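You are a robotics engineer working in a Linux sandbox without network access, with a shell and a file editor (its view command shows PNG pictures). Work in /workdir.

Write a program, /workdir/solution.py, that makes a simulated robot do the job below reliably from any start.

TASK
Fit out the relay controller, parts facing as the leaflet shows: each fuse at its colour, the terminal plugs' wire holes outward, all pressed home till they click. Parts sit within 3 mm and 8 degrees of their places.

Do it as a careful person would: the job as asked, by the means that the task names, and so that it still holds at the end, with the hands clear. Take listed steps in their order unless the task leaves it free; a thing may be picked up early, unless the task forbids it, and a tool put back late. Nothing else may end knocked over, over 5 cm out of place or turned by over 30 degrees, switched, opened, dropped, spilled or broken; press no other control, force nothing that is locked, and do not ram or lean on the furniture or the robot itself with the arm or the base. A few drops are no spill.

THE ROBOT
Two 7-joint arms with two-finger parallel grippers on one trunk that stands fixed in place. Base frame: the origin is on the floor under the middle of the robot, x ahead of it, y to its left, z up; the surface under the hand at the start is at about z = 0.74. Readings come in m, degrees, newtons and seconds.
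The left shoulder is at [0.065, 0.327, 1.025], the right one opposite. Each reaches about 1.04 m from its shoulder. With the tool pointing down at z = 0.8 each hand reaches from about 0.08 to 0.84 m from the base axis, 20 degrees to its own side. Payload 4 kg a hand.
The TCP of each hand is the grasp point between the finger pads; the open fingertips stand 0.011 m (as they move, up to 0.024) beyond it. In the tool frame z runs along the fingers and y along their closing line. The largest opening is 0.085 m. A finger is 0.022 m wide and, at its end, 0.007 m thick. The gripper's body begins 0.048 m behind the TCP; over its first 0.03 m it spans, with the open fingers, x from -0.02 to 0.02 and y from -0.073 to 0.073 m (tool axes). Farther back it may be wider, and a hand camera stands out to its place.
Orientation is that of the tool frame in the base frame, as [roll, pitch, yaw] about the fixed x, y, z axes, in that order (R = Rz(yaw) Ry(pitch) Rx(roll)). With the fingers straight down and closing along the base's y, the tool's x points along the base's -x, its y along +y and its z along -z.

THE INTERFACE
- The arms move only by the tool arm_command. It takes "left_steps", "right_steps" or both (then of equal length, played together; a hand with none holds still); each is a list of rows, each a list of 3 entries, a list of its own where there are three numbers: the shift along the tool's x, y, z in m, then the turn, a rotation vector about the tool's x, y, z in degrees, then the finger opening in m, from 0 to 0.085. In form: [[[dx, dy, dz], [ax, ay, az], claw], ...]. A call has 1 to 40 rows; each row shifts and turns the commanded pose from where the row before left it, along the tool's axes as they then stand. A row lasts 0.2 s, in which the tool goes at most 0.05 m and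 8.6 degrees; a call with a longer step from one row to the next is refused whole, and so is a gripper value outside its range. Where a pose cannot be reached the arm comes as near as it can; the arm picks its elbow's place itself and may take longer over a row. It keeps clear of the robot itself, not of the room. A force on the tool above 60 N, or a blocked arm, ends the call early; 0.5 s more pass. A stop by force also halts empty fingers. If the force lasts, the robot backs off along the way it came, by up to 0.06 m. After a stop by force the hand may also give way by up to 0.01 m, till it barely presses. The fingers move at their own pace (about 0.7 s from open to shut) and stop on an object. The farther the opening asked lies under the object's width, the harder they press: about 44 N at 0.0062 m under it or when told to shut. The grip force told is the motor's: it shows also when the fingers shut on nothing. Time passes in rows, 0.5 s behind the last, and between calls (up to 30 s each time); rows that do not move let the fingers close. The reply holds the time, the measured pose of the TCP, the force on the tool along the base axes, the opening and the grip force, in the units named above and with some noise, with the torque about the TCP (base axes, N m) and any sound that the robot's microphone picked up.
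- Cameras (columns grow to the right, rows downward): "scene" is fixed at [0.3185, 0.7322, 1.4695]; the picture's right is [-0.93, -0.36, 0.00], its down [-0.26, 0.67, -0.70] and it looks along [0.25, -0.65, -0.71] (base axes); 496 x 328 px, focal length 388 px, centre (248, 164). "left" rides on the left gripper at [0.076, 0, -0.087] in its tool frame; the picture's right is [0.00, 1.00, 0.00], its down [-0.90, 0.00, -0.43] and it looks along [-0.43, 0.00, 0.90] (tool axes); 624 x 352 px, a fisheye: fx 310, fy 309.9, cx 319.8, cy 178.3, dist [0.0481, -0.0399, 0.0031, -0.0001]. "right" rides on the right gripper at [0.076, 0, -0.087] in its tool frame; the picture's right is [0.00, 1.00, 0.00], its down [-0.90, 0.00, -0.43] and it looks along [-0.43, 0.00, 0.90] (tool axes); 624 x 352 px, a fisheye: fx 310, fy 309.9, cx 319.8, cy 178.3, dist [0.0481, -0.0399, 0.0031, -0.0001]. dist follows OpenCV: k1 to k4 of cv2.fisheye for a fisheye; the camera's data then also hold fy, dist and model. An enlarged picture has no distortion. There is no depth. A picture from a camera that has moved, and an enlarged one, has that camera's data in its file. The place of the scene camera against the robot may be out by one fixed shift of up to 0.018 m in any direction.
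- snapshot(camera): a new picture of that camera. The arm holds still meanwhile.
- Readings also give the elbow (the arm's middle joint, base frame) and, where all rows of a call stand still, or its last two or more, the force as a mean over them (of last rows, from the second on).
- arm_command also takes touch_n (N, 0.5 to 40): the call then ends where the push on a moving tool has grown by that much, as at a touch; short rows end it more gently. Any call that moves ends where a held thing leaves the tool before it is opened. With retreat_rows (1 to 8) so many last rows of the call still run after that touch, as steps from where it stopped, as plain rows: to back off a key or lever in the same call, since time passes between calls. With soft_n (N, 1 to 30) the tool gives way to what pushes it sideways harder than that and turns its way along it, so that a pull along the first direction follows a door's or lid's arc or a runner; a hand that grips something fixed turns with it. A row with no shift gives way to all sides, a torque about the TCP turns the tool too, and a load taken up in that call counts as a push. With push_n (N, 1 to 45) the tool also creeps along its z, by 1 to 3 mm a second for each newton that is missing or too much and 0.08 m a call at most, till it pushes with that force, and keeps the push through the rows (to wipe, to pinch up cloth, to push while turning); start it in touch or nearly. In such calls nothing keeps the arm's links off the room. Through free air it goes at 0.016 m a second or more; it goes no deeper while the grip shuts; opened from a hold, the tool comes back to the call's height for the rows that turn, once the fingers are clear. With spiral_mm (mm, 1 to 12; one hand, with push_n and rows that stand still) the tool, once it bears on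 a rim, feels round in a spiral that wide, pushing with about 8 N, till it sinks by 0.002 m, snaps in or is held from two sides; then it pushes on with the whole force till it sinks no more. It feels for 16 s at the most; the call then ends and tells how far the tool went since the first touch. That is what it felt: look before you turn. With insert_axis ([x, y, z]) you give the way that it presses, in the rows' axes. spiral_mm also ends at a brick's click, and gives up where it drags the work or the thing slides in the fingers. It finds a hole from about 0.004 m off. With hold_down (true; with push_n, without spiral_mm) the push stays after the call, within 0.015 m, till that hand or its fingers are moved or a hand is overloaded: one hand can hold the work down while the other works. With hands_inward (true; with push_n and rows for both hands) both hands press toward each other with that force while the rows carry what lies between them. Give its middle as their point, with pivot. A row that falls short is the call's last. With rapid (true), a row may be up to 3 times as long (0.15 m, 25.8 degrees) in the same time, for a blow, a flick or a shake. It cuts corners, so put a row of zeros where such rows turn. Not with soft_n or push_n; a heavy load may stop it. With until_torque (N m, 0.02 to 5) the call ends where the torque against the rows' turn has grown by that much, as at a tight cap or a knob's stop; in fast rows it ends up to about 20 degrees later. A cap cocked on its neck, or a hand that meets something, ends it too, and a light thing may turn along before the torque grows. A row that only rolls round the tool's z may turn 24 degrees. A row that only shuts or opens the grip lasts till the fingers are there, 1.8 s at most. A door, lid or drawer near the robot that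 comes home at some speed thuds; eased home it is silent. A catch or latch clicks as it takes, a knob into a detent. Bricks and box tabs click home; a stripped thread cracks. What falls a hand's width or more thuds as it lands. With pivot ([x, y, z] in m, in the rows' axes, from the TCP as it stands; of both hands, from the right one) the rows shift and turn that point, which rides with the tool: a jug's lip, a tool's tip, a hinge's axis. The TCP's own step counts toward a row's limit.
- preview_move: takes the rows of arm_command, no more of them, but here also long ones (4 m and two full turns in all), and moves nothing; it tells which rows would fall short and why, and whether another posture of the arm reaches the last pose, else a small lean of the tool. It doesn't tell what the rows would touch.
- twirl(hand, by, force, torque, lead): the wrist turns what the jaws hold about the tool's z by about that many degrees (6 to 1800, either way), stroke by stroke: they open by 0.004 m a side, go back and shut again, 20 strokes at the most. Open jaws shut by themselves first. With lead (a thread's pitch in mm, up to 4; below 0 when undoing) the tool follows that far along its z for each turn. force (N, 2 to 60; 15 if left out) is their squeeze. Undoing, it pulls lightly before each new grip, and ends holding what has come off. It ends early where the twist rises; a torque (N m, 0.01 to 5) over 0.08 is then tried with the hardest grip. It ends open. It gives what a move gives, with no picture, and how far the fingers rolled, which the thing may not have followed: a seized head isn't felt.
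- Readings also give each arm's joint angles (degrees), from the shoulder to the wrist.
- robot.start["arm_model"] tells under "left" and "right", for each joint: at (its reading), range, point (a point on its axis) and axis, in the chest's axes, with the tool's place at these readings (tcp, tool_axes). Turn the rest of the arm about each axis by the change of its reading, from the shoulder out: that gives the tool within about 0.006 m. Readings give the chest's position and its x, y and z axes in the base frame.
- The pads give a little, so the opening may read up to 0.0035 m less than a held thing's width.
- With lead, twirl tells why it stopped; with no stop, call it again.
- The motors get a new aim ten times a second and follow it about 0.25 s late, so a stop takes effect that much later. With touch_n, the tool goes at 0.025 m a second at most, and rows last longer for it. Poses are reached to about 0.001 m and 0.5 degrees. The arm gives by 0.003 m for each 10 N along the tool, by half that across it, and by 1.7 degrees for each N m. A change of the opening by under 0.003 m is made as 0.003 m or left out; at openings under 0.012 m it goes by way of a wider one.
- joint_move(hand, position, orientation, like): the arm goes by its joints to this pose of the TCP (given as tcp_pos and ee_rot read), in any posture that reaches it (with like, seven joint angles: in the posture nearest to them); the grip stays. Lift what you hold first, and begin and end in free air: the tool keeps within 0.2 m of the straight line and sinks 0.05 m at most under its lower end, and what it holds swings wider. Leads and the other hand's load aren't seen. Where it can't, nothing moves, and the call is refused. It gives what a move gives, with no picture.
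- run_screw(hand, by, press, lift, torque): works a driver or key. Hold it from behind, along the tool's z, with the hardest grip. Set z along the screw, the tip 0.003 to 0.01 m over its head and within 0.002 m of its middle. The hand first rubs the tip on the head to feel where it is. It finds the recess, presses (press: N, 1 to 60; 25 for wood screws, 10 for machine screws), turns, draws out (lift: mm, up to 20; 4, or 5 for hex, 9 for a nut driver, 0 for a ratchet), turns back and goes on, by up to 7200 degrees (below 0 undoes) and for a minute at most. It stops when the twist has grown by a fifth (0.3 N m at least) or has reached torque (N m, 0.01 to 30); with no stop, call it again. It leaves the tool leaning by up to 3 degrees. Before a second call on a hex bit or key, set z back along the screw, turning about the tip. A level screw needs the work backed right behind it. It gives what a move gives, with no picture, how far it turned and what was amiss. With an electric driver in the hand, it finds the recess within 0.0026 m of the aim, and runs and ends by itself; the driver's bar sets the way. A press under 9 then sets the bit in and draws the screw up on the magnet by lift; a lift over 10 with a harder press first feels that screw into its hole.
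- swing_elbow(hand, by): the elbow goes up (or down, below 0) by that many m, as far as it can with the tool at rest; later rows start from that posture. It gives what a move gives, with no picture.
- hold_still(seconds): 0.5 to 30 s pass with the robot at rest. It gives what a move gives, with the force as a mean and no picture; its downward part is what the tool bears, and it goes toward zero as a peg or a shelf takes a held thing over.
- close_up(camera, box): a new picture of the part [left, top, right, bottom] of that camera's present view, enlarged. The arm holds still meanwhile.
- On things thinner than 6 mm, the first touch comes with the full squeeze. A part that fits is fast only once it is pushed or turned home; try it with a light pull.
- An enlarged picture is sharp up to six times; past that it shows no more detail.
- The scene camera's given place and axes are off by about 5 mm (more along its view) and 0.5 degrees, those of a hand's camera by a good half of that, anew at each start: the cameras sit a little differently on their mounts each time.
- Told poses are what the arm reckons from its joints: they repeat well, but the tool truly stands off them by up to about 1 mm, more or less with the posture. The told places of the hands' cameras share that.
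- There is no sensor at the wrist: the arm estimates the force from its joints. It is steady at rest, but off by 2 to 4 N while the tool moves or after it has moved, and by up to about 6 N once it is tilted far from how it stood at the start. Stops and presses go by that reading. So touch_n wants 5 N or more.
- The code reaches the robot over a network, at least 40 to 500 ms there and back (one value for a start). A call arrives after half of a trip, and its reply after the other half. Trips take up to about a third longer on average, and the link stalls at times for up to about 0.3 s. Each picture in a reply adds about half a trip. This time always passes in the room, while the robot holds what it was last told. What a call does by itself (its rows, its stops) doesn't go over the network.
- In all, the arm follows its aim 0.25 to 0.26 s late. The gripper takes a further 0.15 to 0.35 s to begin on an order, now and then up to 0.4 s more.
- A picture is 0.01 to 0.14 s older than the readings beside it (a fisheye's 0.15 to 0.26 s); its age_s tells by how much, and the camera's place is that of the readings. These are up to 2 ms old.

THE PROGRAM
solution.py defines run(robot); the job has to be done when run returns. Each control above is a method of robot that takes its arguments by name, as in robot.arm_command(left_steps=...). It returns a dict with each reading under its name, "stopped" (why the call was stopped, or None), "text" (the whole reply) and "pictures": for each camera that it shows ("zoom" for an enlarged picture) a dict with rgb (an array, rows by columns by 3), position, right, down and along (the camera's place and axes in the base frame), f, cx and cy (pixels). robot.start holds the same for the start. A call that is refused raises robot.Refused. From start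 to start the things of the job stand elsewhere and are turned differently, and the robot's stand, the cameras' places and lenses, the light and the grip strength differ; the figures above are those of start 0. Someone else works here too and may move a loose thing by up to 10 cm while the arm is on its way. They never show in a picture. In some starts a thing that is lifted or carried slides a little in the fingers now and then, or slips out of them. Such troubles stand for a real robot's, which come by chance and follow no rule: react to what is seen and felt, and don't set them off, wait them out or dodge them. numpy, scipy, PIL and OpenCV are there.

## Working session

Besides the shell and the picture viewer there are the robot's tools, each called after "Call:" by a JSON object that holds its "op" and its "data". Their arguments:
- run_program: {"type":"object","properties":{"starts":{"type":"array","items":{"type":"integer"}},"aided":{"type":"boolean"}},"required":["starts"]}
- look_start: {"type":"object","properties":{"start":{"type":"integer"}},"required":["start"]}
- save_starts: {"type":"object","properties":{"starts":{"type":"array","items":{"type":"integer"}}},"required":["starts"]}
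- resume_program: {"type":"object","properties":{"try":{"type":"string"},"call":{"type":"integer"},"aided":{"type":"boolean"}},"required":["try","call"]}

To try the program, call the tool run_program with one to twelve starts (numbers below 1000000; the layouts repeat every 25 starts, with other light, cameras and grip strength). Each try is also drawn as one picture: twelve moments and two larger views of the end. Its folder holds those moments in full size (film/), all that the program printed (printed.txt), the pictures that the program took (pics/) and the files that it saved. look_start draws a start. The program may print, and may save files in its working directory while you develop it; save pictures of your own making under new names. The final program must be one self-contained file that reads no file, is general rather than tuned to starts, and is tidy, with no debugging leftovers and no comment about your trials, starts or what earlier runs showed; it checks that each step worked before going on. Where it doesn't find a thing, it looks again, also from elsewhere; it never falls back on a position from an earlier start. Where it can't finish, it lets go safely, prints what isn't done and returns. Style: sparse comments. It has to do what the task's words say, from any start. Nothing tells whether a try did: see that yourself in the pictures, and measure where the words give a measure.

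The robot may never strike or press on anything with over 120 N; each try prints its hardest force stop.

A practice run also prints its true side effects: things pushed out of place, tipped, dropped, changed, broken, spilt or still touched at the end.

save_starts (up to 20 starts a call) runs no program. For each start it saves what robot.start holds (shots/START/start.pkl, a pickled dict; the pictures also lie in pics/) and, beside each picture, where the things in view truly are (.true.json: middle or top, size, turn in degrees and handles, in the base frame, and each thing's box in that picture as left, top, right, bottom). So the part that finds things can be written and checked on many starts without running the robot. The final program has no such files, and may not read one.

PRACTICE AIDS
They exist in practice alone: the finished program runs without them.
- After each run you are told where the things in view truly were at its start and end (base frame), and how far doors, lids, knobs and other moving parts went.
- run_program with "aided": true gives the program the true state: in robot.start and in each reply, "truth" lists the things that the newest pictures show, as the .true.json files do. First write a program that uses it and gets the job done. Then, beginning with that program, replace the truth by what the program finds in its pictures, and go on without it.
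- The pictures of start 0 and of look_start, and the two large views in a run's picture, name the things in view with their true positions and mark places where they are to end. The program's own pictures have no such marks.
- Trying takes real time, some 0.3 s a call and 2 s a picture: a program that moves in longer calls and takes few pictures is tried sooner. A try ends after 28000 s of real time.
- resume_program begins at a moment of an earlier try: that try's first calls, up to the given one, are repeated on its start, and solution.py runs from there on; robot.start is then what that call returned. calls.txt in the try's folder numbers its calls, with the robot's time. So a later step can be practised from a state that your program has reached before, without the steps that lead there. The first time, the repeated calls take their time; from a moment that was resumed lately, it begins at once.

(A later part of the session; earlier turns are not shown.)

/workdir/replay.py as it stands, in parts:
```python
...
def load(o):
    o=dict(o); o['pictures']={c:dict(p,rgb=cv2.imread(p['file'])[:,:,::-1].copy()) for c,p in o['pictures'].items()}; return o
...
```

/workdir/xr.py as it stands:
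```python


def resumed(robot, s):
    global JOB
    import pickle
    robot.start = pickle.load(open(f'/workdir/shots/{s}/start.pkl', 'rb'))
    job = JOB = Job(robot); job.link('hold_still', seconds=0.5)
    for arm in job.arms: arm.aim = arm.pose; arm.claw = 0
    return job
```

```bash
cd /workdir && cat src/i_plan.py
```

```text
# ---------------------------------------------------------------- planning grips and moves

OFFSETS, DEPTHS = np.arange(-15, 15.1, 1.5) * MM, np.arange(-16, 20.1, 0.5) * MM
SLACKS = (3.2 * MM, 1.2 * MM)
EXTRA_MOVE = 3.0
Way = namedtuple("Way", "R middle width loose lopsided rough awkward weak")
Shove = namedtuple("Shove", "cost arm grip shift end")


def opening_for(width, slack):
    return width + 2 * slack + 3 * MM


def room(R, origin, offsets, width, slack, cloud):
    """How far past the origin the fingertips may go, for each offset along the tool's x; with no width they are shut."""
    half = width and opening_for(width, slack) / 2 / MM
    # From and to in x, from and to in |y|, and how far behind the fingertips: pads, bars, knuckles, links, body, camera.
    pieces = MM * np.array([(-11, 11, width / 2 / MM, half + 7.5, 0), (-7.5, 7.5, half, half + 13, 6), (-20, 20, 0, half + 20, 36),
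                            (-22, 22, 0, 75, 45), (-49, 49, 0, 49, 105), (26, 112, 0, 26, 91)])
    x, y, z = ((cloud - origin) @ R).T
    y, limit = np.abs(y), np.full(len(offsets), np.inf)
    for x0, x1, y0, y1, behind in pieces:
        low = origin[2] + np.minimum(R[2, 0] * (offsets + x0), R[2, 0] * (offsets + x1)) - abs(R[2, 1]) * y1
        limit = np.minimum(limit, (low - TABLE) / -R[2, 2] + behind)
        i = np.flatnonzero((y > y0 - slack) & (y < y1 + slack) & (z + behind < 0.03) & (np.abs(x - (x0 + x1) / 2) < (x1 - x0) / 2 + 0.02))
        if len(i):
            within = np.abs(x[i, None] - offsets - (x0 + x1) / 2) < (x1 - x0) / 2 + (slack if behind else 0.7 * slack)
            limit = np.minimum(limit, np.where(within, z[i, None], np.inf).min(0) + behind - 0.5 * MM)
    return limit


def cloud_about(point, solids, fine=0.04):
    """Points on the solids that a gripper at that point might meet, denser near by."""
    pieces = [np.zeros((0, 3))]
    for T, shape in near(solids, point, 0.4):
        for step, reach in ((8 * MM, 0.4), (2 * MM, fine)):
            if near([(T, shape)], point, reach):
                p, normals, _ = shape.skin(step if shape is not LEAFLET else 8 * MM)
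                p = apply(T, p[normals @ T[2, :3] > -0.5])
                off = np.linalg.norm((p - point)[:, :2], axis=1)
                pieces.append(p[(off < reach) & (p[:, 2] - TABLE > (off - 0.16) / 4)])
    return np.vstack(pieces)


def pinch(kind, R, handle, give):
    """Closing on that part of the skin: middle, width, and for each offset and depth how loose and how lopsided the hold is."""
    # The rounded fingertips ride up over thin blades unless they reach well past them.
    bite = 3 if kind.slim and abs(R[2, 1]) > 0.72 else 0.2
    points, normals, _ = kind.shape.skin(MM)
    x, y, z = ((points - kind.shape.middle) @ R / MM).T
    lo, hi = y[handle].min(), y[handle].max()
    across = np.clip((10.8 - np.abs(x - OFFSETS[:, None] / MM)) / 2, 0, 1)
    patches = []
    for side in (handle & (y < lo + give) & (normals @ R[:, 1] < -0.3), handle & (y > hi - give) & (normals @ R[:, 1] > 0.3)):
        along = np.clip((DEPTHS / MM - z[side, None] - bite) / 2.5, 0, 1)
        n, mx, mz, square = ((across * m)[:, side] @ along + 1e-6 for m in (1, x, z, x * x + z * z))
        patches.append((n, mx / n, mz / n, np.sqrt(np.maximum(square / n - (mx / n) ** 2 - (mz / n) ** 2, 1e-3))))
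    n, px, pz, radius = np.array(patches).transpose(1, 0, 2, 3)
    loose = 10 / n.min(0) + 2 / radius.min(0) + np.hypot(px[0] - px[1], pz[0] - pz[1]) / 3 + np.hypot(px.mean(0), pz.mean(0)) / 25
    in_way = ((y < lo - 0.6) | (y > hi + 0.6)) & (np.abs(x - OFFSETS[:, None] / MM) < 12.5)
    deepest = np.minimum(np.where(in_way, z, np.inf).min(1) - 1.5, z.min() + 35)
    loose[(loose > 6) | (DEPTHS / MM > deepest[:, None])] = np.inf
    middle = kind.shape.middle + R[:, 1] * (lo + hi) / 2 * MM
    centre = middle / MM + px.mean(0)[..., None] * R[:, 0] + pz.mean(0)[..., None] * R[:, 2]
    return middle, (hi - lo) * MM, loose, np.linalg.norm(centre[..., :2], axis=-1) / radius.min(0) / 2


@cache
def grips(kind):
    """The ways to grip a part; those across its corners or on its blades are rough and only serve to lift it aside."""
    points = kind.shape.skin(MM)[0]
    handles = [np.ones(len(points), bool), *(kind.shape.depth(points, kind.shape.boxes[[i]]) > -1e-5 for i in kind.handles)]
    choices = []
    for axis in kind.closings:
        first = -EX if axis[2] else -EZ
        choices += [(axis, rot(axis, lean) @ first, handle, 1.5 * bool(k) + 6 * kind.slim * axis[2])
                    for k, handle in enumerate(handles) for lean in range(0, 360, 10) if not k or not axis[2] and lean < 10]
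        yaws = np.arange(0, 180, 5 if kind.slim and abs(axis[1]) > 0.9 else 22.5)
        for yaw, z in product(yaws[yaws % 90 > 0], (axis, -axis)):
            y, leans = rot(axis, yaw) @ first, (0, -35, 35) if yaw % 7.5 == 0 else (0,)
            choices += [(y, rot(y, lean) @ z, handles[0], 8 + abs(lean) / 2) for lean in leans]
    ways = []
    for y, z, handle, penalty in choices:
        R = np.stack([np.cross(y, z), y, z], 1)
        rough, by_ends = penalty > 2, abs(y[0]) > 0.9
        middle, width, loose, lopsided = pinch(kind, R, handle, 3.5 if rough else 0.65)
        weak = kind.slim and by_ends
        lopsided += np.inf if rough or kind.keyed and not by_ends else 1.5 * weak
        loose, lopsided = (loose + penalty).astype(np.float32), lopsided.astype(np.float32)
        way = Way(R, middle, width, loose, lopsided, rough, penalty > 20, weak)
        ways += [way, way._replace(R=R * vec(-1, -1, 1), loose=loose[::-1], lopsided=lopsided[::-1])]
    return ways


def lean_of(R):
    return np.degrees(np.arccos(np.clip(-R[2, 2], -1, 1)))


def tilt_of(T):
    return 180 - lean_of(T)


class Stance:
    """A part at rest in some place, or in its seat, and what each grip costs there."""

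    def __init__(self, kind, T, cloud, seat=False):
        self.kind, self.T, self.cloud, self.seat = kind, T, cloud, seat
        self.costs, self.reaches = {}, {}

    def cost(self, way):
        """For each offset and depth; None if that way is out."""
        if way not in self.costs:
            R, middle, width, loose, lopsided, *_ = grips(self.kind)[way]
            R, cost = self.T[:3, :3] @ R, None
            if lean_of(R) < (52 if self.seat else 72) and abs(R[2, 1]) < (0.1 if self.seat else 0.6):
                spare = [room(R, apply(self.T, middle), OFFSETS, width, s, self.cloud)[:, None] - DEPTHS for s in SLACKS]
                wide, tight = (np.where(s > 0, 0.5 * np.exp(-np.abs(s) / (1.2 * MM)), np.inf) for s in spare)
                cost = np.minimum(wide, tight + (0.3 if self.seat else 0.8)) + (lean_of(R) / (35 if self.seat else 60)) ** 2
                cost = (cost + (loose + lopsided if self.seat else loose / 2)).astype(np.float32)
            self.costs[way] = cost if cost is not None and np.isfinite(cost).any() else None
        return self.costs[way]

    def strain(self, arm, way):
        if (arm, way) not in self.reaches:
            R, middle = grips(self.kind)[way][:2]
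            self.reaches[arm, way] = arm.strain(self.T @ pose(R, middle - 0.022 * R[:, 2]))
        return self.reaches[arm, way]


class Move:
    """One hand takes a part from one stance to another; grip is the tool's pose in the part's frame."""

    def __init__(self, cost, arm, way, source, goal):
        self.cost, self.arm, self.way, self.source, self.goal = cost, arm, way, source, goal
        R, middle, self.width, *_, self.rough, self.awkward, self.weak = grips(source.kind)[way]
        costs = source.cost(way) + goal.cost(way)
        i, k = np.unravel_index(costs.argmin(), costs.shape)
        self.tips = pose(R, middle + R @ vec(OFFSETS[i], 0, DEPTHS[k]))
        self.grip = self.tips @ pose(p=-fingertip(self.width) * EZ)
        self.shallow = apply(inv(self.tips), source.kind.hull)[:, 2].min() > -4 * MM


def best_move(source, goals, arms, surcharge, bound=np.inf):
    """The cheapest move to one of the goals, each a stance with the cost of what must follow; None if there is none."""
    ways = [way for way in range(len(grips(source.kind))) if source.cost(way) is not None]
    ways = [way for way in ways if any(np.isfinite(source.strain(arm, way)) for arm in arms)]
    options = [((source.cost(way) + goal.cost(way)).min() + rest, way, goal)
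               for goal, rest in goals if rest < bound for way in ways if goal.cost(way) is not None]
    best = None
    for cost, way, goal in sorted(options, key=lambda option: option[0]):
        if cost >= bound:
            break
        for arm in arms:
            total = cost + source.strain(arm, way) + surcharge(arm, source.T[:3, :3] @ grips(source.kind)[way].R)
            if total < bound and (total := total + goal.strain(arm, way)) < bound:
                bound, best = total, (arm, way, source, goal)
    return best and Move(bound, *best)


def free_spots(solids, wish, count):
    """Bare places on the table within reach of both hands, near the wished one."""
    spots = grid(np.arange(0.34, 0.53, 0.02), np.arange(-0.3, 0.27, 0.02), [TABLE]).reshape(-1, 3)
    taken = np.vstack([apply(T, shape.skin(8 * MM)[0])[:, :2] for T, shape in solids])
    clear = KDTree(taken).query(spots[:, :2])[0]
    cost = np.where(clear > 0.045, np.linalg.norm(spots - wish, axis=1) - 6 * np.minimum(clear, 0.08), np.inf)
    chosen = []
    while len(chosen) < count and np.isfinite(cost.min()):
        chosen.append(spots[cost.argmin()])
        cost[np.linalg.norm(spots - chosen[-1], axis=1) < 0.12] = np.inf
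    return chosen


def table_stances(kind, ups, spots, solids):
    stances = []
    for spot in spots:
        cloud = cloud_about(spot, solids)
        for R in (rot(EZ, yaw) @ toward(up, EZ) for up in ups for yaw in range(0, 360, 30)):
            low = vec(*(R @ kind.shape.middle)[:2], (kind.hull @ R[2]).min())
            stances.append(Stance(kind, pose(R, spot - low), cloud))
    return stances


def plan(kind, T, home, solids, arms, surcharge):
    """The first move on the cheapest way home, if need be by way of other rests on the table; with no home, just aside."""
    source = Stance(kind, T, cloud_about(apply(T, kind.shape.middle), solids))
    seats = []
    if home is not None:
        cloud = cloud_about(home[:3, 3], solids)
        seats = [(Stance(kind, home @ S, cloud, True), 0) for S in kind.turns[::len(kind.turns) // 12 + 1]]
    best = best_move(source, seats, arms, surcharge)
    if best and best.cost < EXTRA_MOVE + 3 + 1.5 * best.weak:
        return best
    spots = free_spots(solids, vec(0.42, (T[1, 3] + (T if home is None else home)[1, 3]) / 2, TABLE), 2)
    standing = [(s, EXTRA_MOVE + 2.5) for s in table_stances(kind, [] if kind.slim else [EZ], spots, solids)]
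    best = best_move(source, standing, arms, surcharge, best.cost if best else np.inf) or best
    if best and best.cost < 2 * EXTRA_MOVE + 7:
        return best
    ups = []
    for up in sorted(kind.rests[1:], key=lambda up: -up @ T[2, :3]):
        if up[2] > T[2, 2] - 0.3 and not any(apply(S, up) @ other > 0.99 for other in ups for S in kind.turns):
            ups.append(up)
    lying = []
    for stance in table_stances(kind, ups, spots, solids):
        if best_move(source, [(stance, 0)], arms, surcharge):
            onward = best_move(stance, seats + standing, arms, lambda *_: 0)
            lying.append((stance, EXTRA_MOVE + (onward.cost if onward else 30 - 10 * stance.T[2, 2])))
    return best_move(source, lying, arms, surcharge, best.cost if best else np.inf) or best


def stroke(kind, T, R, start, way, solids, cloud):
    """The shut fingertips go on while they and the part have room; gives their travel, its pose and how deep it jams."""
    step, jams = 1.5 * MM * way, []
    for count in range(120):
        at = start + count * step
        if count % 2 == 0 and room(R, at, np.zeros(1), 0, SLACKS[1], cloud)[0] < 0:
            return
        middle, points = apply(T, kind.shape.middle), apply(T, kind.shape.skin(1.5 * MM)[0])
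        met = (np.abs((points - at) @ R[:, :2]) < (11 * MM, 6.5 * MM)).all(1) & (points[:, 2] > at[2])
        if met.any():
            if points[met, 2].max() < at[2] + 2.5 * MM:
                return
            levers = (points[met] - middle) * (EX + EY)
            ahead = levers @ R[:, 1] * np.sign(way @ R[:, 1])
            lever = min(levers[ahead < ahead.min() + 0.4 * MM], key=lambda lever: abs(np.cross(lever, way)[2]))
            spin = np.cross(lever, step) / (lever @ lever + (1.5 * kind.shape.reach) ** 2)
            T = pose(rot(EZ, np.degrees(spin[2])), middle + step - np.cross(spin, lever)) @ shifted(T, -middle)
        if count % 4 == 0:
            jams.append(max(sunk(points[points[:, 2] > at[2]], solids).max(), 0))
            if jams[-1] > jams[0] + 2.5 * MM:
                return
            yield at - start, T, max(jams) - jams[0]


def best_shove(kind, T, solids, arms, surcharge):
    """A stroke of the shut fingertips that shoves a part to where grips fit; None if there is no room for one."""
    middle, skin = apply(T, kind.shape.middle), apply(T, kind.shape.skin(1.5 * MM)[0])
    origin = vec(*middle[:2], max(skin[:, 2].min() + 1.2 * MM, skin[:, 2].max() - 6 * MM))
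    cloud, strokes = cloud_about(middle, solids, 0.2), []
    for R, slant in product((downward(yaw) for yaw in range(0, 360, 15)), (0, -15, 15)):
        efforts = {arm: arm.strain(pose(R, middle + 0.022 * EZ)) + surcharge(arm, R) for arm in arms}
        arm, way = min(efforts, key=efforts.get), rot(EZ, slant) @ R[:, 1]
        for way in (way, -way) if np.isfinite(efforts[arm]) else ():
            behind = origin - (9 * MM - ((skin - middle) @ R[:, 1] * np.sign(way @ R[:, 1])).min()) * way
            offsets = OFFSETS[np.all([room(R, behind + far * way, OFFSETS, 0, SLACKS[1], cloud) > 0 for far in (0, 0.012)], 0)]
            for offset in {offsets[np.abs(offsets - wish * MM).argmin()] for wish in (0, -4.5, 4.5) if len(offsets)}:
                start = behind + offset * R[:, 0]
                grip, course = inv(T) @ pose(R, start + fingertip(0) * EZ), stroke(kind, T, R, start, way, solids, cloud)
                strokes.append((efforts[arm] + 0.4 * max(abs(offset) / MM - 3, 0), arm, grip, islice(course, 2, None)))
    strokes, best, ease = sorted(strokes, key=lambda s: s[0])[:160], Shove(np.inf, *[None] * 4), {}
    while strokes and best.cost > 0:
        for effort, arm, grip, course in list(strokes):
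            if (reached := next(course, None)) is None:
                strokes = [s for s in strokes if s[3] is not course]
                continue
            shift, end, jam = reached
            outcome = tuple(np.rint(np.r_[(end - T)[:2, 3] / (3 * MM), rotvec(end[:3, :3] @ T[:3, :3].T)[2] * 6]))
            if outcome not in ease:
                stance = Stance(kind, end, cloud_about(apply(end, kind.shape.middle), solids))
                ease[outcome] = sum(stance.cost(way) is not None and min(stance.strain(a, way) for a in arms) < np.inf
                                    for way, hold in enumerate(grips(kind)) if end[2, :3] @ hold.R[:, 2] < -0.95)
            gain = min(ease[outcome], 6) + min(gap(end, T)[0] / 0.03, 1)
            if (cost := effort / 2 + 2 * jam / MM + 3 - gain) < best.cost - 0.2:
                best = Shove(cost, arm, grip, shift, end)
    return best if best.arm else None
```

```bash
cd /workdir && cat src/j_arm.py; cat mk.sh hooks.py rec.py sm.sh tr.sh
```

```text
# ---------------------------------------------------------------- the arms

class Trouble(Exception):
    """A step that did not work."""


class Refusal(Trouble):
    """The robot would not make a move."""


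class Slipped(Trouble):
    """The part has left the fingers."""


class BoardMoved(Trouble):
    """The board is not where it was seen."""


class Link:
    """The robot and its latest readings."""

    def __init__(self, robot):
        self.robot, self.readings, self.clicks = robot, robot.start, 0

    def __call__(self, control, **arguments):
        try:
            reply = getattr(self.robot, control)(**arguments)
        except self.robot.Refused as refusal:
            trace("REFUSED", control, refusal)  #DEV
            raise Refusal(f"{control} was refused: {refusal}") from None
        if "left_tcp_pos" in reply:
            self.readings = reply
        self.clicks += any(sound in str(reply.get("heard")) for sound in ("snap", "click"))
        if reply.get("heard"): trace("  heard", reply["heard"])  #DEV
        return reply


# Place in the tool's frame and radius of the balls that enclose the hand.
HAND_BALLS = MM * np.array([(0, 0, 25, 28), (0, 32, 0, 28), (0, -32, 0, 28), (0, 45, -55, 40), (0, -45, -55, 40),
                            (70, 0, -107, 52), (0, 0, -120, 55), (0, 0, -185, 55), (0, 0, -250, 55)])
BALL_RADII = np.r_[HAND_BALLS[:, 3], np.full(6, 0.055)]
# For each newton of a straight push down the arm gives way upward and, by a share of that, away from its shoulder.
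GIVE, SLANT = 0.57 * MM, 0.4


def hover(tool):
    return shifted(tool, 0.03 * EZ - 0.04 * tool[:3, 2])


class Arm:
    def __init__(self, link, side):
        self.link, self.side = link, side
        start, picture = link.readings, link.readings["pictures"][side]
        self.kin = Kinematics(start["arm_model"][side], pose(np.array(start["chest axes"]).T, start["chest position"]))
        self.mount = inv(self.pose) @ camera_pose(picture)
        self.matrix = np.array([[picture["f"], 0, picture["cx"]], [0, picture["fy"], picture["cy"]], [0, 0, 1]])
        self.distortion, self.frame = vec(*picture["dist"]), vec(*picture["rgb"].shape[1::-1])
        self.shift, self.gain = None, np.ones(3)
        self.aim, self.bearing, self.claw, self.held = self.pose, False, WIDEST, None
        self.rest = pose(downward(), (0.3, 0.47 * self.kin.side, 1.02))
        self.other, self.leaflet = None, None
        self.dice = np.random.default_rng(0)

    @property
    def pose(self):
        turn, position = (self.link.readings[self.side + key] for key in ("_ee_rot", "_tcp_pos"))
        return pose(Rotation.from_euler("xyz", turn, degrees=True).as_matrix(), position)

    @property
    def joints(self):
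        return vec(*self.link.readings[self.side + "_joint angles"])

    @property
    def opening(self):
        return self.link.readings[self.side + "_gripper_width"]

    @property
    def squeeze(self):
        return self.link.readings[self.side + "_finger_force"]

    def strain(self, T):
        return 0.4 * max(self.kin.cost(P) for P in (T, shifted(T, 0.09 * EZ), shifted(hover(T), 0.03 * EZ)))

    def call(self, control, **arguments):
        """Tells whether the call was stopped."""
        stopped = self.link(control, **arguments).get("stopped")
        if self.held is not None and (self.opening < 2 * MM or self.squeeze < 1):
            self.held, self.bearing = None, False
            raise Slipped("the part left the fingers")
        return bool(stopped)

    def play(self, rows, **options):
        return self.call("arm_command", **{self.side + "_steps": [[*row, self.claw] for row in rows]}, **options)

    def grip(self, opening):
        self.claw, self.held = float(min(opening, WIDEST)), None
        self.play([([0, 0, 0], [0, 0, 0])])

    def line(self, *poses, step=0.025, **options):
        """Goes straight through the poses; tells whether it came to the last one unstopped."""
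        rows, A = [], self.aim if self.bearing or close(self.aim, self.pose, 1.4 * MM, 1) else self.pose
        for B in poses:
            count = 1 + int(max(np.array(gap(A, B)) / (step, 7)))
            for i in range(count):
                D = inv(blend(A, B, i / count)) @ blend(A, B, (i + 1) / count)
                rows.append((D[:3, 3].tolist(), np.degrees(rotvec(D[:3, :3])).tolist()))
            A = B
        stopped = any(self.play(rows[i:i + 40], **options) for i in range(0, len(rows), 40))
        self.aim, self.bearing = self.pose if stopped else A, False
        return not stopped and close(self.pose, A, 4 * MM, 3)

    def slide(self, *poses, **options):
        if not self.line(*poses, **options):
            raise Trouble("the hand did not get there")

    def feel(self, T, force, near_enough, step=4 * MM):
        """Goes to the pose or till it touches; a touch far from the pose is tried again, as the reading is rough."""
        if not self.line(T, step=step, touch_n=force) and gap(self.pose, T)[0] > near_enough:
            self.line(T, step=step, touch_n=force + 3)
        return gap(self.pose, T)[0] < near_enough

    def bear(self, force, touch):
        """Bears straight down with about that force where it touched; tells how far it has sunk since the touch."""
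        way = (self.pose[2, 3] - touch[2, 3]) * EZ + force * GIVE * (SLANT * level(self.kin.shoulder - touch[:3, 3]) - EZ)
        self.line(shifted(touch, way), shifted(touch, way), step=2.5 * MM)
        self.bearing = True
        trace("   bear", force, (self.pose[:3, 3] - touch[:3, 3]) / MM, vec(*self.link.readings[self.side + "_force"]))  #DEV
        return touch[2, 3] - self.pose[2, 3]

    def touch_down(self, most):
        """Goes down till it bears lightly on something; gives the pose of that touch."""
        touch = self.pose
        self.line(shifted(touch, -most * EZ), step=1.5 * MM, touch_n=6)
        touch[2, 3] = self.pose[2, 3]
        touch[2, 3] -= self.bear(4, touch)
        return touch

    def relax(self):
        if self.bearing:
            self.line(self.pose, step=5 * MM)

    def balls(self, q):
        T, points, _ = self.kin.chain(q)
        hand = HAND_BALLS[:, :3] @ T[:, :3, :3].swapaxes(1, 2) + T[:, None, :3, 3]
        fore = np.linspace(points[:, 5], points[:, 3], 5, axis=1)
        return np.hstack([hand, fore, (points[:, 3:4] + points[:, 1:2]) / 2])

    def clearances(self, postures):
        """For each posture, the room to spare over the work, to the back wall, the other arm, the leaflet and the trunk."""
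        centres, theirs = self.balls(postures), self.other.balls(self.other.joints[None])[0]
        to_other = (np.linalg.norm(centres[:, :, None] - theirs, axis=3) - BALL_RADII).min(2) - 0.025
        to_leaflet = self.leaflet.query(centres, distance_upper_bound=0.1)[0] - 0.012 if self.leaflet else to_other
        rooms = centres[..., 2] - TABLE - 0.055, 1.02 - centres[..., 0], to_other, to_leaflet, self.kin.leeway(centres) + 0.055
        return (np.stack(rooms, 1) - BALL_RADII).min(2)

    def passable(self, stops):
        """Whether the joints can go from posture to posture on a tame path that is clear of the room."""
        legs = [np.linspace(a, b, 2 + int(np.abs(a - b).max() / 4)) for a, b in zip(stops, stops[1:])]
        for leg in legs:
            T, J = self.kin.jacobian(leg)
            path = T[:, :3, 3] - T[0, :3, 3]
            along = np.clip(path @ unit(path[-1]), 0, np.linalg.norm(path[-1]))
            if np.linalg.norm(path - np.outer(along, unit(path[-1])), axis=1).max() > 0.18:
                return False
            if path[:, 2].min() < min(path[-1, 2], 0) - 0.04:
                return False
            mobility = np.linalg.svd(J, compute_uv=False)[:, -1]
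            if self.held is not None and mobility.min() < min(0.04, 0.95 * mobility[[0, -1]].min()):
                return False
        rooms = self.clearances(np.vstack(legs))
        return (rooms.min(0) > np.minimum(rooms[[0, -1]].min(0), 0) - 4 * MM).all()

    def routes(self, start, goal):
        """Lists of postures between start and goal, the plainest first."""
        def moved(q, up, back):
            T = self.kin.chain(q)[0]
            return self.kin.refine(shifted(T, up * EZ + back * level(self.kin.shoulder - T[:3, 3])), q)
        yield []
        for up, back in ((0.07, 0.03), (0.14, 0.08), (0.1, 0.18), (0.25, 0.15)):
            yield [moved((start + goal) / 2, up, back)]
            yield [moved(start, up, back), moved(goal, up, back)]
            yield [moved(q, up, back) for q in np.linspace(start, goal, 4)]
        ends = moved(start, 0.1, 0.06), moved(goal, 0.1, 0.06)
        for count, spread in ((1, 12), (2, 12), (1, 25), (2, 25), (3, 20)):
            for _ in range(50):
                vias = np.linspace(start, goal, count + 2)[1:-1] + self.dice.normal(0, spread, 7) * vec(1, 1, 1, 1, 2, 1, 1)
                if np.isfinite(self.kin.strain(vias)).all():
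                    yield list(vias)
                    yield [ends[0], *vias, ends[1]]

    def go(self, T, then=()):
        """Goes through free air to that pose, in a posture from which the poses in 'then' can be followed."""
        goal = self.kin.solve(T, self.joints, then)
        if goal is None:
            raise Trouble("out of reach")
        refusals = 0
        for vias in self.routes(self.joints, goal):
            if any(q is None for q in vias) or not self.passable([self.joints, *vias, goal]):
                continue
            if vias: trace("  vias", len(vias))  #DEV
            try:
                stopped = any(self.jump(q) for q in vias) or self.jump(goal, T)
            except Refusal:
                refusals += 1
                if refusals < 4:
                    continue
                raise
            if stopped or not close(self.pose, T, 5 * MM, 3):
                raise Trouble("the arm was held up")
            return
        raise Trouble("no free way")

    def jump(self, posture, T=None, halvings=2):
        """Moves the joints to that posture, by halves if the robot will not do it in one; tells whether it was stopped."""
        T = self.kin.chain(posture)[0] if T is None else T
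        angles = Rotation.from_matrix(T[:3, :3]).as_euler("xyz", degrees=True)
        try:
            self.aim = T
            return self.call("joint_move", hand=self.side, position=T[:3, 3].tolist(), orientation=angles.tolist(),
                             like=posture.tolist())
        except Refusal:
            if not halvings:
                raise
        return self.jump((self.joints + posture) / 2, None, halvings - 1) or self.jump(posture, T, halvings - 1)

    def rise(self):
        """Lifts the hand clear of the work."""
        if (lack := TABLE + 0.125 - self.pose[2, 3]) > 0.01:
            self.line(shifted(self.pose, lack * EZ))

    def park(self):
        if gap(self.pose, self.rest)[0] > 0.02:
            self.rise()
            self.go(self.rest)

    def open_wide(self):
        if self.claw != WIDEST:
            self.grip(WIDEST)

    def close_up(self, box, wait=True):
        if wait:
            self.call("hold_still", seconds=0.5)
        picture = self.link("close_up", camera=self.side, box=[int(b) for b in box])["pictures"]["zoom"]
        shift = np.zeros(3) if self.shift is None else self.shift
        # The camera's told place strays a little from the tool's, by which the moves are made.
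        tool = pose(camera_pose(picture)[:3, :3] @ self.mount[:3, :3].T, self.pose[:3, 3])
        return View({**picture, "position": apply(tool, self.mount[:3, 3])}, shift, self.gain, tool, self.opening)

    def look(self, point, field):
        """An enlarged picture about that point, that wide."""
        p = apply(inv(self.pose @ self.mount), point)
        uv = cv2.fisheye.projectPoints(p.reshape(1, 1, 3), np.zeros(3), np.zeros(3), self.matrix, self.distortion)[0].ravel()
        half = int(np.clip(field / 2 / np.linalg.norm(p) * self.matrix[0, 0], 52, (self.frame[1] - 2) / 2))
        uv = np.clip(uv, half, self.frame - 1 - half)
        return self.close_up([*(uv - half), *(uv + half)])

    def tiles(self):
        """Two wide pictures of the table; the first ones also serve to set the camera's place and colours right."""
        shots = []
        for opening in (0.04, WIDEST) if self.shift is None else ():
            self.grip(opening)
            shots.append(self.close_up([150, 130, 490, 351]))
        if shots:
            shift, contrast = camera_shift(shots)
            trace("camera", self.side, shift / MM, contrast)  #DEV
            self.shift = shift if contrast > 0.25 else None
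        views = [self.close_up([120, 0, 350, 230], not shots), self.close_up([290, 0, 520, 230], False)]
        if shots:
            gain = PALETTE["mat"][0] / np.median(np.vstack([view.rgb[200::4, ::4].reshape(-1, 3) for view in views]), 0)
            self.gain[:] = gain / gain.mean()
        return views
cd /workdir && cat src/*.py hooks.py rec.py > solution.py && python3 -m py_compile solution.py && wc -l solution.py
def _hooks(path):
    import pickle
    f=open(path,'wb')
    def put(job,part,**k):
        k.update(name=part.name,t=job.link.readings['time'],things=[(t.name if t.name!='rack' else RACKS.index(t.shape),t.T) for t in job.things(part)]); pickle.dump(k,f); f.flush()
    vi=View.__init__
    def init(self,picture,*a):
        vi(self,picture,*a); self.rec=dict(pic={x:y for x,y in picture.items() if x!='rgb'},args=[np.copy(x) for x in a],truth=JOB.link.robot.truth); JOB.last=self
    View.__init__=init
    ch,lo,sh,gr=Job.check_hold,Job.locate,Job.shown_on_board,Job.grasp
    def check_hold(job,part,view,*a):
        held=job.arm.held
        try: return ch(job,part,view,*a)
        finally: put(job,part,what='held',held=held,new=job.arm.held,view=view.rec)
    def locate(job,part,sights):
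        T=part.T
        try: return lo(job,part,sights)
        finally: put(job,part,what='locate',T=T,new=part.T,placed=part.placed,views=[s.view.rec for s in sights])
    def shown(job,part,*a):
        try: return sh(job,part,*a)
        finally: put(job,part,what='shown',new=part.T,view=JOB.last.rec)
    def grasp(job,part,move):
        put(job,part,what='grasp',new=part.T,tips=move.tips,width=move.width,way=move.way,view=JOB.last.rec); return gr(job,part,move)
    Job.check_hold,Job.locate,Job.shown_on_board,Job.grasp=check_hold,locate,shown,grasp


# DEV recorder
import pickle as _pickle
class _Rec:
    def __init__(s, robot):
        s._r = robot; s.start = robot.start; s.Refused = robot.Refused; s._f = open('log.pkl', 'wb'); s._n = 0; s._k = 0; s.truth = None
        s._put('start', {}, robot.start)
    def _put(s, name, k, o):
        if isinstance(o, dict):
            o = dict(o); o['pictures'] = {c: {a: b for a, b in p.items() if a != 'rgb'} for c, p in o.get('pictures', {}).items()}
        _pickle.dump((name, k, o), s._f); s._f.flush()
    def __getattr__(s, name):
        def call(**k):
            s._n += 1
            try: o = getattr(s._r, name)(**k)
            except s.Refused as e:
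                s._put(name, k, str(e)); raise
            for p in o.get('pictures', {}).values(): p['k'] = s._k; s._k += 1
            s.truth = o.get('truth') or getattr(s, '__dict__').get('truth')
            s._put(name, k, o); return o
        return call
_run = run
def run(robot):
    _hooks('fits.pkl'); _run(_Rec(robot))
# sm.sh run... : short summary
for r in "$@"; do d=$(ls -d runs/${r}*); for e in $d; do echo "== $e $(tail -1 $e/printed.txt | cut -c1-100) HOME $(grep -c HOME $e/trace.txt) moves $(grep -c -- '->' $e/trace.txt) pecks $(grep -c 'peck 12' $e/trace.txt) end $(tail -1 $e/trace.txt | cut -c1-7)"; grep -E "TROUBLE|NO WAY|REFUSED|SURVEY|other plan|gone|started|shove|Traceback" $e/trace.txt | grep -v "SURVEY 6 16 missing \[\]" | cut -c1-100; done; done
# tr.sh run t0 t1 [exclude regex]
awk -v a=$2 -v b=$3 '$1>=a && $1<=b' runs/$1/trace.txt | grep -vE "${4:-bear|board|vias|stiff}" | sed -E 's/  +/ /g; s/\[ /[/g' | cut -c1-${W:-120}
```

```bash
cd /workdir && ls; ls runs | tail -30; ls runs/045_start110 2>/dev/null | head; ls shots | head -40
```

```text
__pycache__
a.txt
ab.sh
b.txt
board_fit.pkl
board_fit2.pkl
board_fit3.pkl
board_fit4.pkl
body.py
calib.pkl
cat.py
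colours.pkl
dev2.py
devlib.py
dl.py
fin.py
fit_board.py
fit_board2.py
fit_board3.py
fit_board4.py
fit_fing.py
fit_parts.py
fit_racks.py
fitm.py
found_a.pkl
found_b.pkl
furn_a.pkl
furn_b.pkl
gs.py
hooks.py
hs.py
jm.pkl
lg.py
lst.py
mk.sh
mont.py
old_vision.py
ortho.py
parts_fit.pkl
pics
pk.py
rec.py
replay.py
runs
sh.py
shots
sm.sh
solution.py
src
src_v1
src_v2
st0.pkl
st0.py
start0
t1.py
t10.py
t11.py
t12.py
t13.py
t14.py
t15.py
t16.py
t17.py
t18.py
t2.py
t20.py
t21.py
t22.py
t23.py
t24.py
t25.py
t26.py
t27.py
t28.py
t29.py
t3.py
t30.py
t31.py
t32.py
t33.py
t34.py
t35.py
t36.py
t37.py
t38.py
t39.py
t4.py
t40.py
t41.py
t42.py
t43.py
t5.py
t6.py
t7.py
t8.py
t9.py
t_kin.py
t_kin2.py
t_orth.py
tr.sh
v
x1.py
x10.py
x11.py
x2.py
x3.py
x4.py
x5.py
x6.py
x7.py
x8.py
x9.py
xb.py
xj.sh
xm.sh
xr.py
036_start4
037_start4
038_start4
039_start4
040_start4
041_start0
041_start1
041_start3
041_start6
042_start11
042_start12
042_start13
042_start9
043_start17
043_start18
043_start20
043_start21
043_start22
044_start104
044_start105
044_start108
044_start115
044_start116
044_start123
044_start124
045_start110
045_start114
045_start119
045_start124
045_start134
calls.txt
film
film.png
fits.pkl
log.pkl
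pics
printed.txt
solution.py
trace.txt
0
1
10
11
12
13
14
15
16
17
18
19
2
20
21
22
23
24
3
4
5
6
7
8
9
```

```bash
cd /workdir && for s in 10 14 19; do python3 - <<EOF
import json,glob
seen=set()
for f in sorted(glob.glob('shots/$s/**/*.true.json',recursive=True)):
    d=json.load(open(f))
    d=d if isinstance(d,list) else d.get('things',d)
    for t in d:
        if ('module' in t['name'] or 'board' in t['name'] or 'controller' in t['name']) and t['name'] not in seen:
            seen.add(t['name']); print($s,{k:v for k,v in t.items() if k not in('box',)})
EOF
done; tail -30 runs/045_start110/printed.txt | cut -c1-250; for x in x[0-9]*.py xb.py xr.py; do echo "$x: $(head -3 $x | tr '\n' ' ' | cut -c1-140)"; done
```

```text
10 {'name': 'blue display module', 'centre': [0.431, -0.341, 0.749], 'size': [0.048, 0.03, 0.019], 'yaw': 129.0, 'tilt': 0, 'foot_top_z': [0.74, 0.759]}
10 {'name': 'purple control module', 'centre': [0.641, -0.02, 0.754], 'size': [0.05, 0.028, 0.019], 'yaw': -168.0, 'tilt': 1, 'foot_top_z': [0.744, 0.764]}
10 {'name': 'red radio module', 'centre': [0.635, -0.45, 0.754], 'size': [0.03, 0.028, 0.029], 'yaw': 76.0, 'tilt': 0, 'foot_top_z': [0.74, 0.769]}
14 {'name': 'blue display module', 'centre': [0.46, -0.152, 0.749], 'size': [0.048, 0.03, 0.019], 'yaw': 24.0, 'tilt': 0, 'foot_top_z': [0.74, 0.759]}
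14 {'name': 'purple control module', 'centre': [0.803, -0.332, 0.749], 'size': [0.05, 0.028, 0.019], 'yaw': 40.0, 'tilt': 0, 'foot_top_z': [0.74, 0.759]}
14 {'name': 'red radio module', 'centre': [0.619, -0.055, 0.759], 'size': [0.03, 0.028, 0.029], 'yaw': -88.0, 'tilt': 0, 'foot_top_z': [0.745, 0.774]}
19 {'name': 'blue display module', 'centre': [0.453, -0.349, 0.749], 'size': [0.048, 0.03, 0.019], 'yaw': -130.0, 'tilt': 0, 'foot_top_z': [0.74, 0.759]}
19 {'name': 'purple control module', 'centre': [0.663, -0.429, 0.749], 'size': [0.05, 0.028, 0.019], 'yaw': -116.0, 'tilt': 0, 'foot_top_z': [0.74, 0.759]}
19 {'name': 'red radio module', 'centre': [0.639, -0.082, 0.759], 'size': [0.03, 0.028, 0.029], 'yaw': -115.0, 'tilt': 0, 'foot_top_z': [0.745, 0.774]}
Not fitted: control module
x1.py: def run(robot):     link=Link(robot); st=robot.start     import pickle 
x10.py:   def resumed(robot, s): 
x11.py:   def resumed(robot, s): 
x2.py: def run(robot):     link=Link(robot); arm=Arm.__new__(Arm); arm.link=link; arm.side='left'; arm.claw=0.0; arm.holding=0     T0=pose(downward
x3.py: def run(robot):     link,arm,tr=bare(robot,'right'); T0=arm.pose     def show(w): print(w,((arm.pose[:3,3]-T0[:3,3])/MM).round(1),np.degrees
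x4.py: def run(robot):     link,arm,tr=bare(robot,'left',0.0283); T0=arm.pose     def show(w,t=False): print(w,((arm.pose[:3,3]-T0[:3,3])/MM).round
x5.py: def run(robot):     side='right' if robot.start['right_gripper_width']<0.02 else 'left'; name='yellow fuse' if side=='right' else 'blue fuse
x6.py:   def run(robot): 
x7.py: def run(robot):     link,arm,tr=bare(robot,'right'); T0=arm.pose     def show(w): print(w,((arm.pose[:3,3]-T0[:3,3])/MM).round(1),link.readi
x8.py: def run(robot):     link,arm,tr=bare(robot,'right'); T0=arm.pose     def show(w): print(w,round(link.readings['time']),((arm.pose[:3,3]-T0[:
x9.py: def run(robot):     global JOB     job=JOB=Job(robot); job.survey(); rng=np.random.default_rng(5) 
xb.py: def trace(*w): pass def bare(robot,side,claw=0.0):     link=Link(robot); arm=Arm.__new__(Arm); arm.link=link; arm.side=side; arm.claw=claw; 
xr.py:   def resumed(robot, s): 
```

```bash
cd /workdir && ls runs | head -70 | tr '\n' ' '; for r in 045_start110 045_start114 045_start119 045_start134; do echo == $r; grep -E "TROUBLE" runs/$r/trace.txt | cut -c8- | sort | uniq -c | sort -rn | head -8; grep HOME runs/$r/trace.txt | awk '{printf "%s:%s ", $1, $3}'; echo; tail -1 runs/$r/trace.txt | cut -c1-8; done
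```

```text
003_start0 004_start0 005_start0 006_start0 007_start1 007_start10 007_start14 007_start19 007_start2 007_start3 008_start0 009_start0 010_start0 011_start25 011_start26 011_start27 011_start28 011_start29 011_start30 011_start31 011_start32 011_start33 011_start34 011_start35 011_start36 012_start37 012_start38 012_start39 012_start40 012_start41 012_start42 012_start43 012_start44 012_start45 012_start46 012_start47 012_start48 013_start1 013_start3 014_start1 015_start1 016_start3 017_start1 018_start3 019_start3 020_start3 021_start1 021_start10 021_start3 021_start6 022_start10 023_start10 024_start6 025_start3 026_start6 027_start19 028_start19 029_start19 030_start10 031_start10 032_start2 032_start7 033_start4 034_start4 035_start4 036_start4 037_start4 038_start4 039_start4 040_start4 == 045_start110
     11 TROUBLE Trouble the fingers did not close on the control module
      3 TROUBLE Trouble the control module is not where it was
      3 TROUBLE Trouble the control module does not come away
      1 TROUBLE Trouble the hand did not get there
      1 TROUBLE Trouble out of reach
332.9:red 381.9:blue 456.4:yellow 500.6:green 571.4:plug 627.1:plug 735.0:plug 793.7:plug 848.9:display 1083.3:radio 1142.8:knob 1194.9:relay 1295.6:relay 1413.6:relay 1477.1:relay 
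2761.3 s
== 045_start114
     31 TROUBLE Trouble the fingers did not close on the radio module
409.3:red 461.4:blue 554.5:yellow 671.8:green 720.4:plug 839.2:plug 943.9:plug 1045.2:plug 1095.6:display 1168.0:control 1756.7:knob 1874.5:relay 1997.5:relay 2061.8:relay 2197.3:relay 
4032.3 s
== 045_start119
     32 TROUBLE Trouble the part does not enter its socket
     21 TROUBLE Trouble the fingers did not close on the radio module
     15 TROUBLE Trouble the radio module is not where it was
      6 TROUBLE Slipped the part left the fingers
      3 TROUBLE Trouble the display module does not stand in its socket
      3 TROUBLE Trouble out of reach
      2 TROUBLE Trouble the control module does not stand in its socket
      2 TROUBLE Trouble the arm was held up
369.4:red 430.4:blue 557.9:yellow 629.1:green 725.8:plug 837.9:plug 954.9:plug 1084.8:plug 3640.3:control 4461.1:knob 4515.2:relay 4557.1:relay 4666.7:relay 4845.0:relay 
10170.3 
== 045_start134
      1 TROUBLE Trouble the fingers did not close on the red fuse
339.7:red 403.5:blue 517.2:yellow 646.5:green 718.4:plug 766.3:plug 842.8:plug 902.8:plug 952.6:display 1000.8:control 1051.3:radio 1106.3:knob 1159.1:relay 1274.5:relay 1325.3:relay 1445.7:relay 
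1445.7  
```

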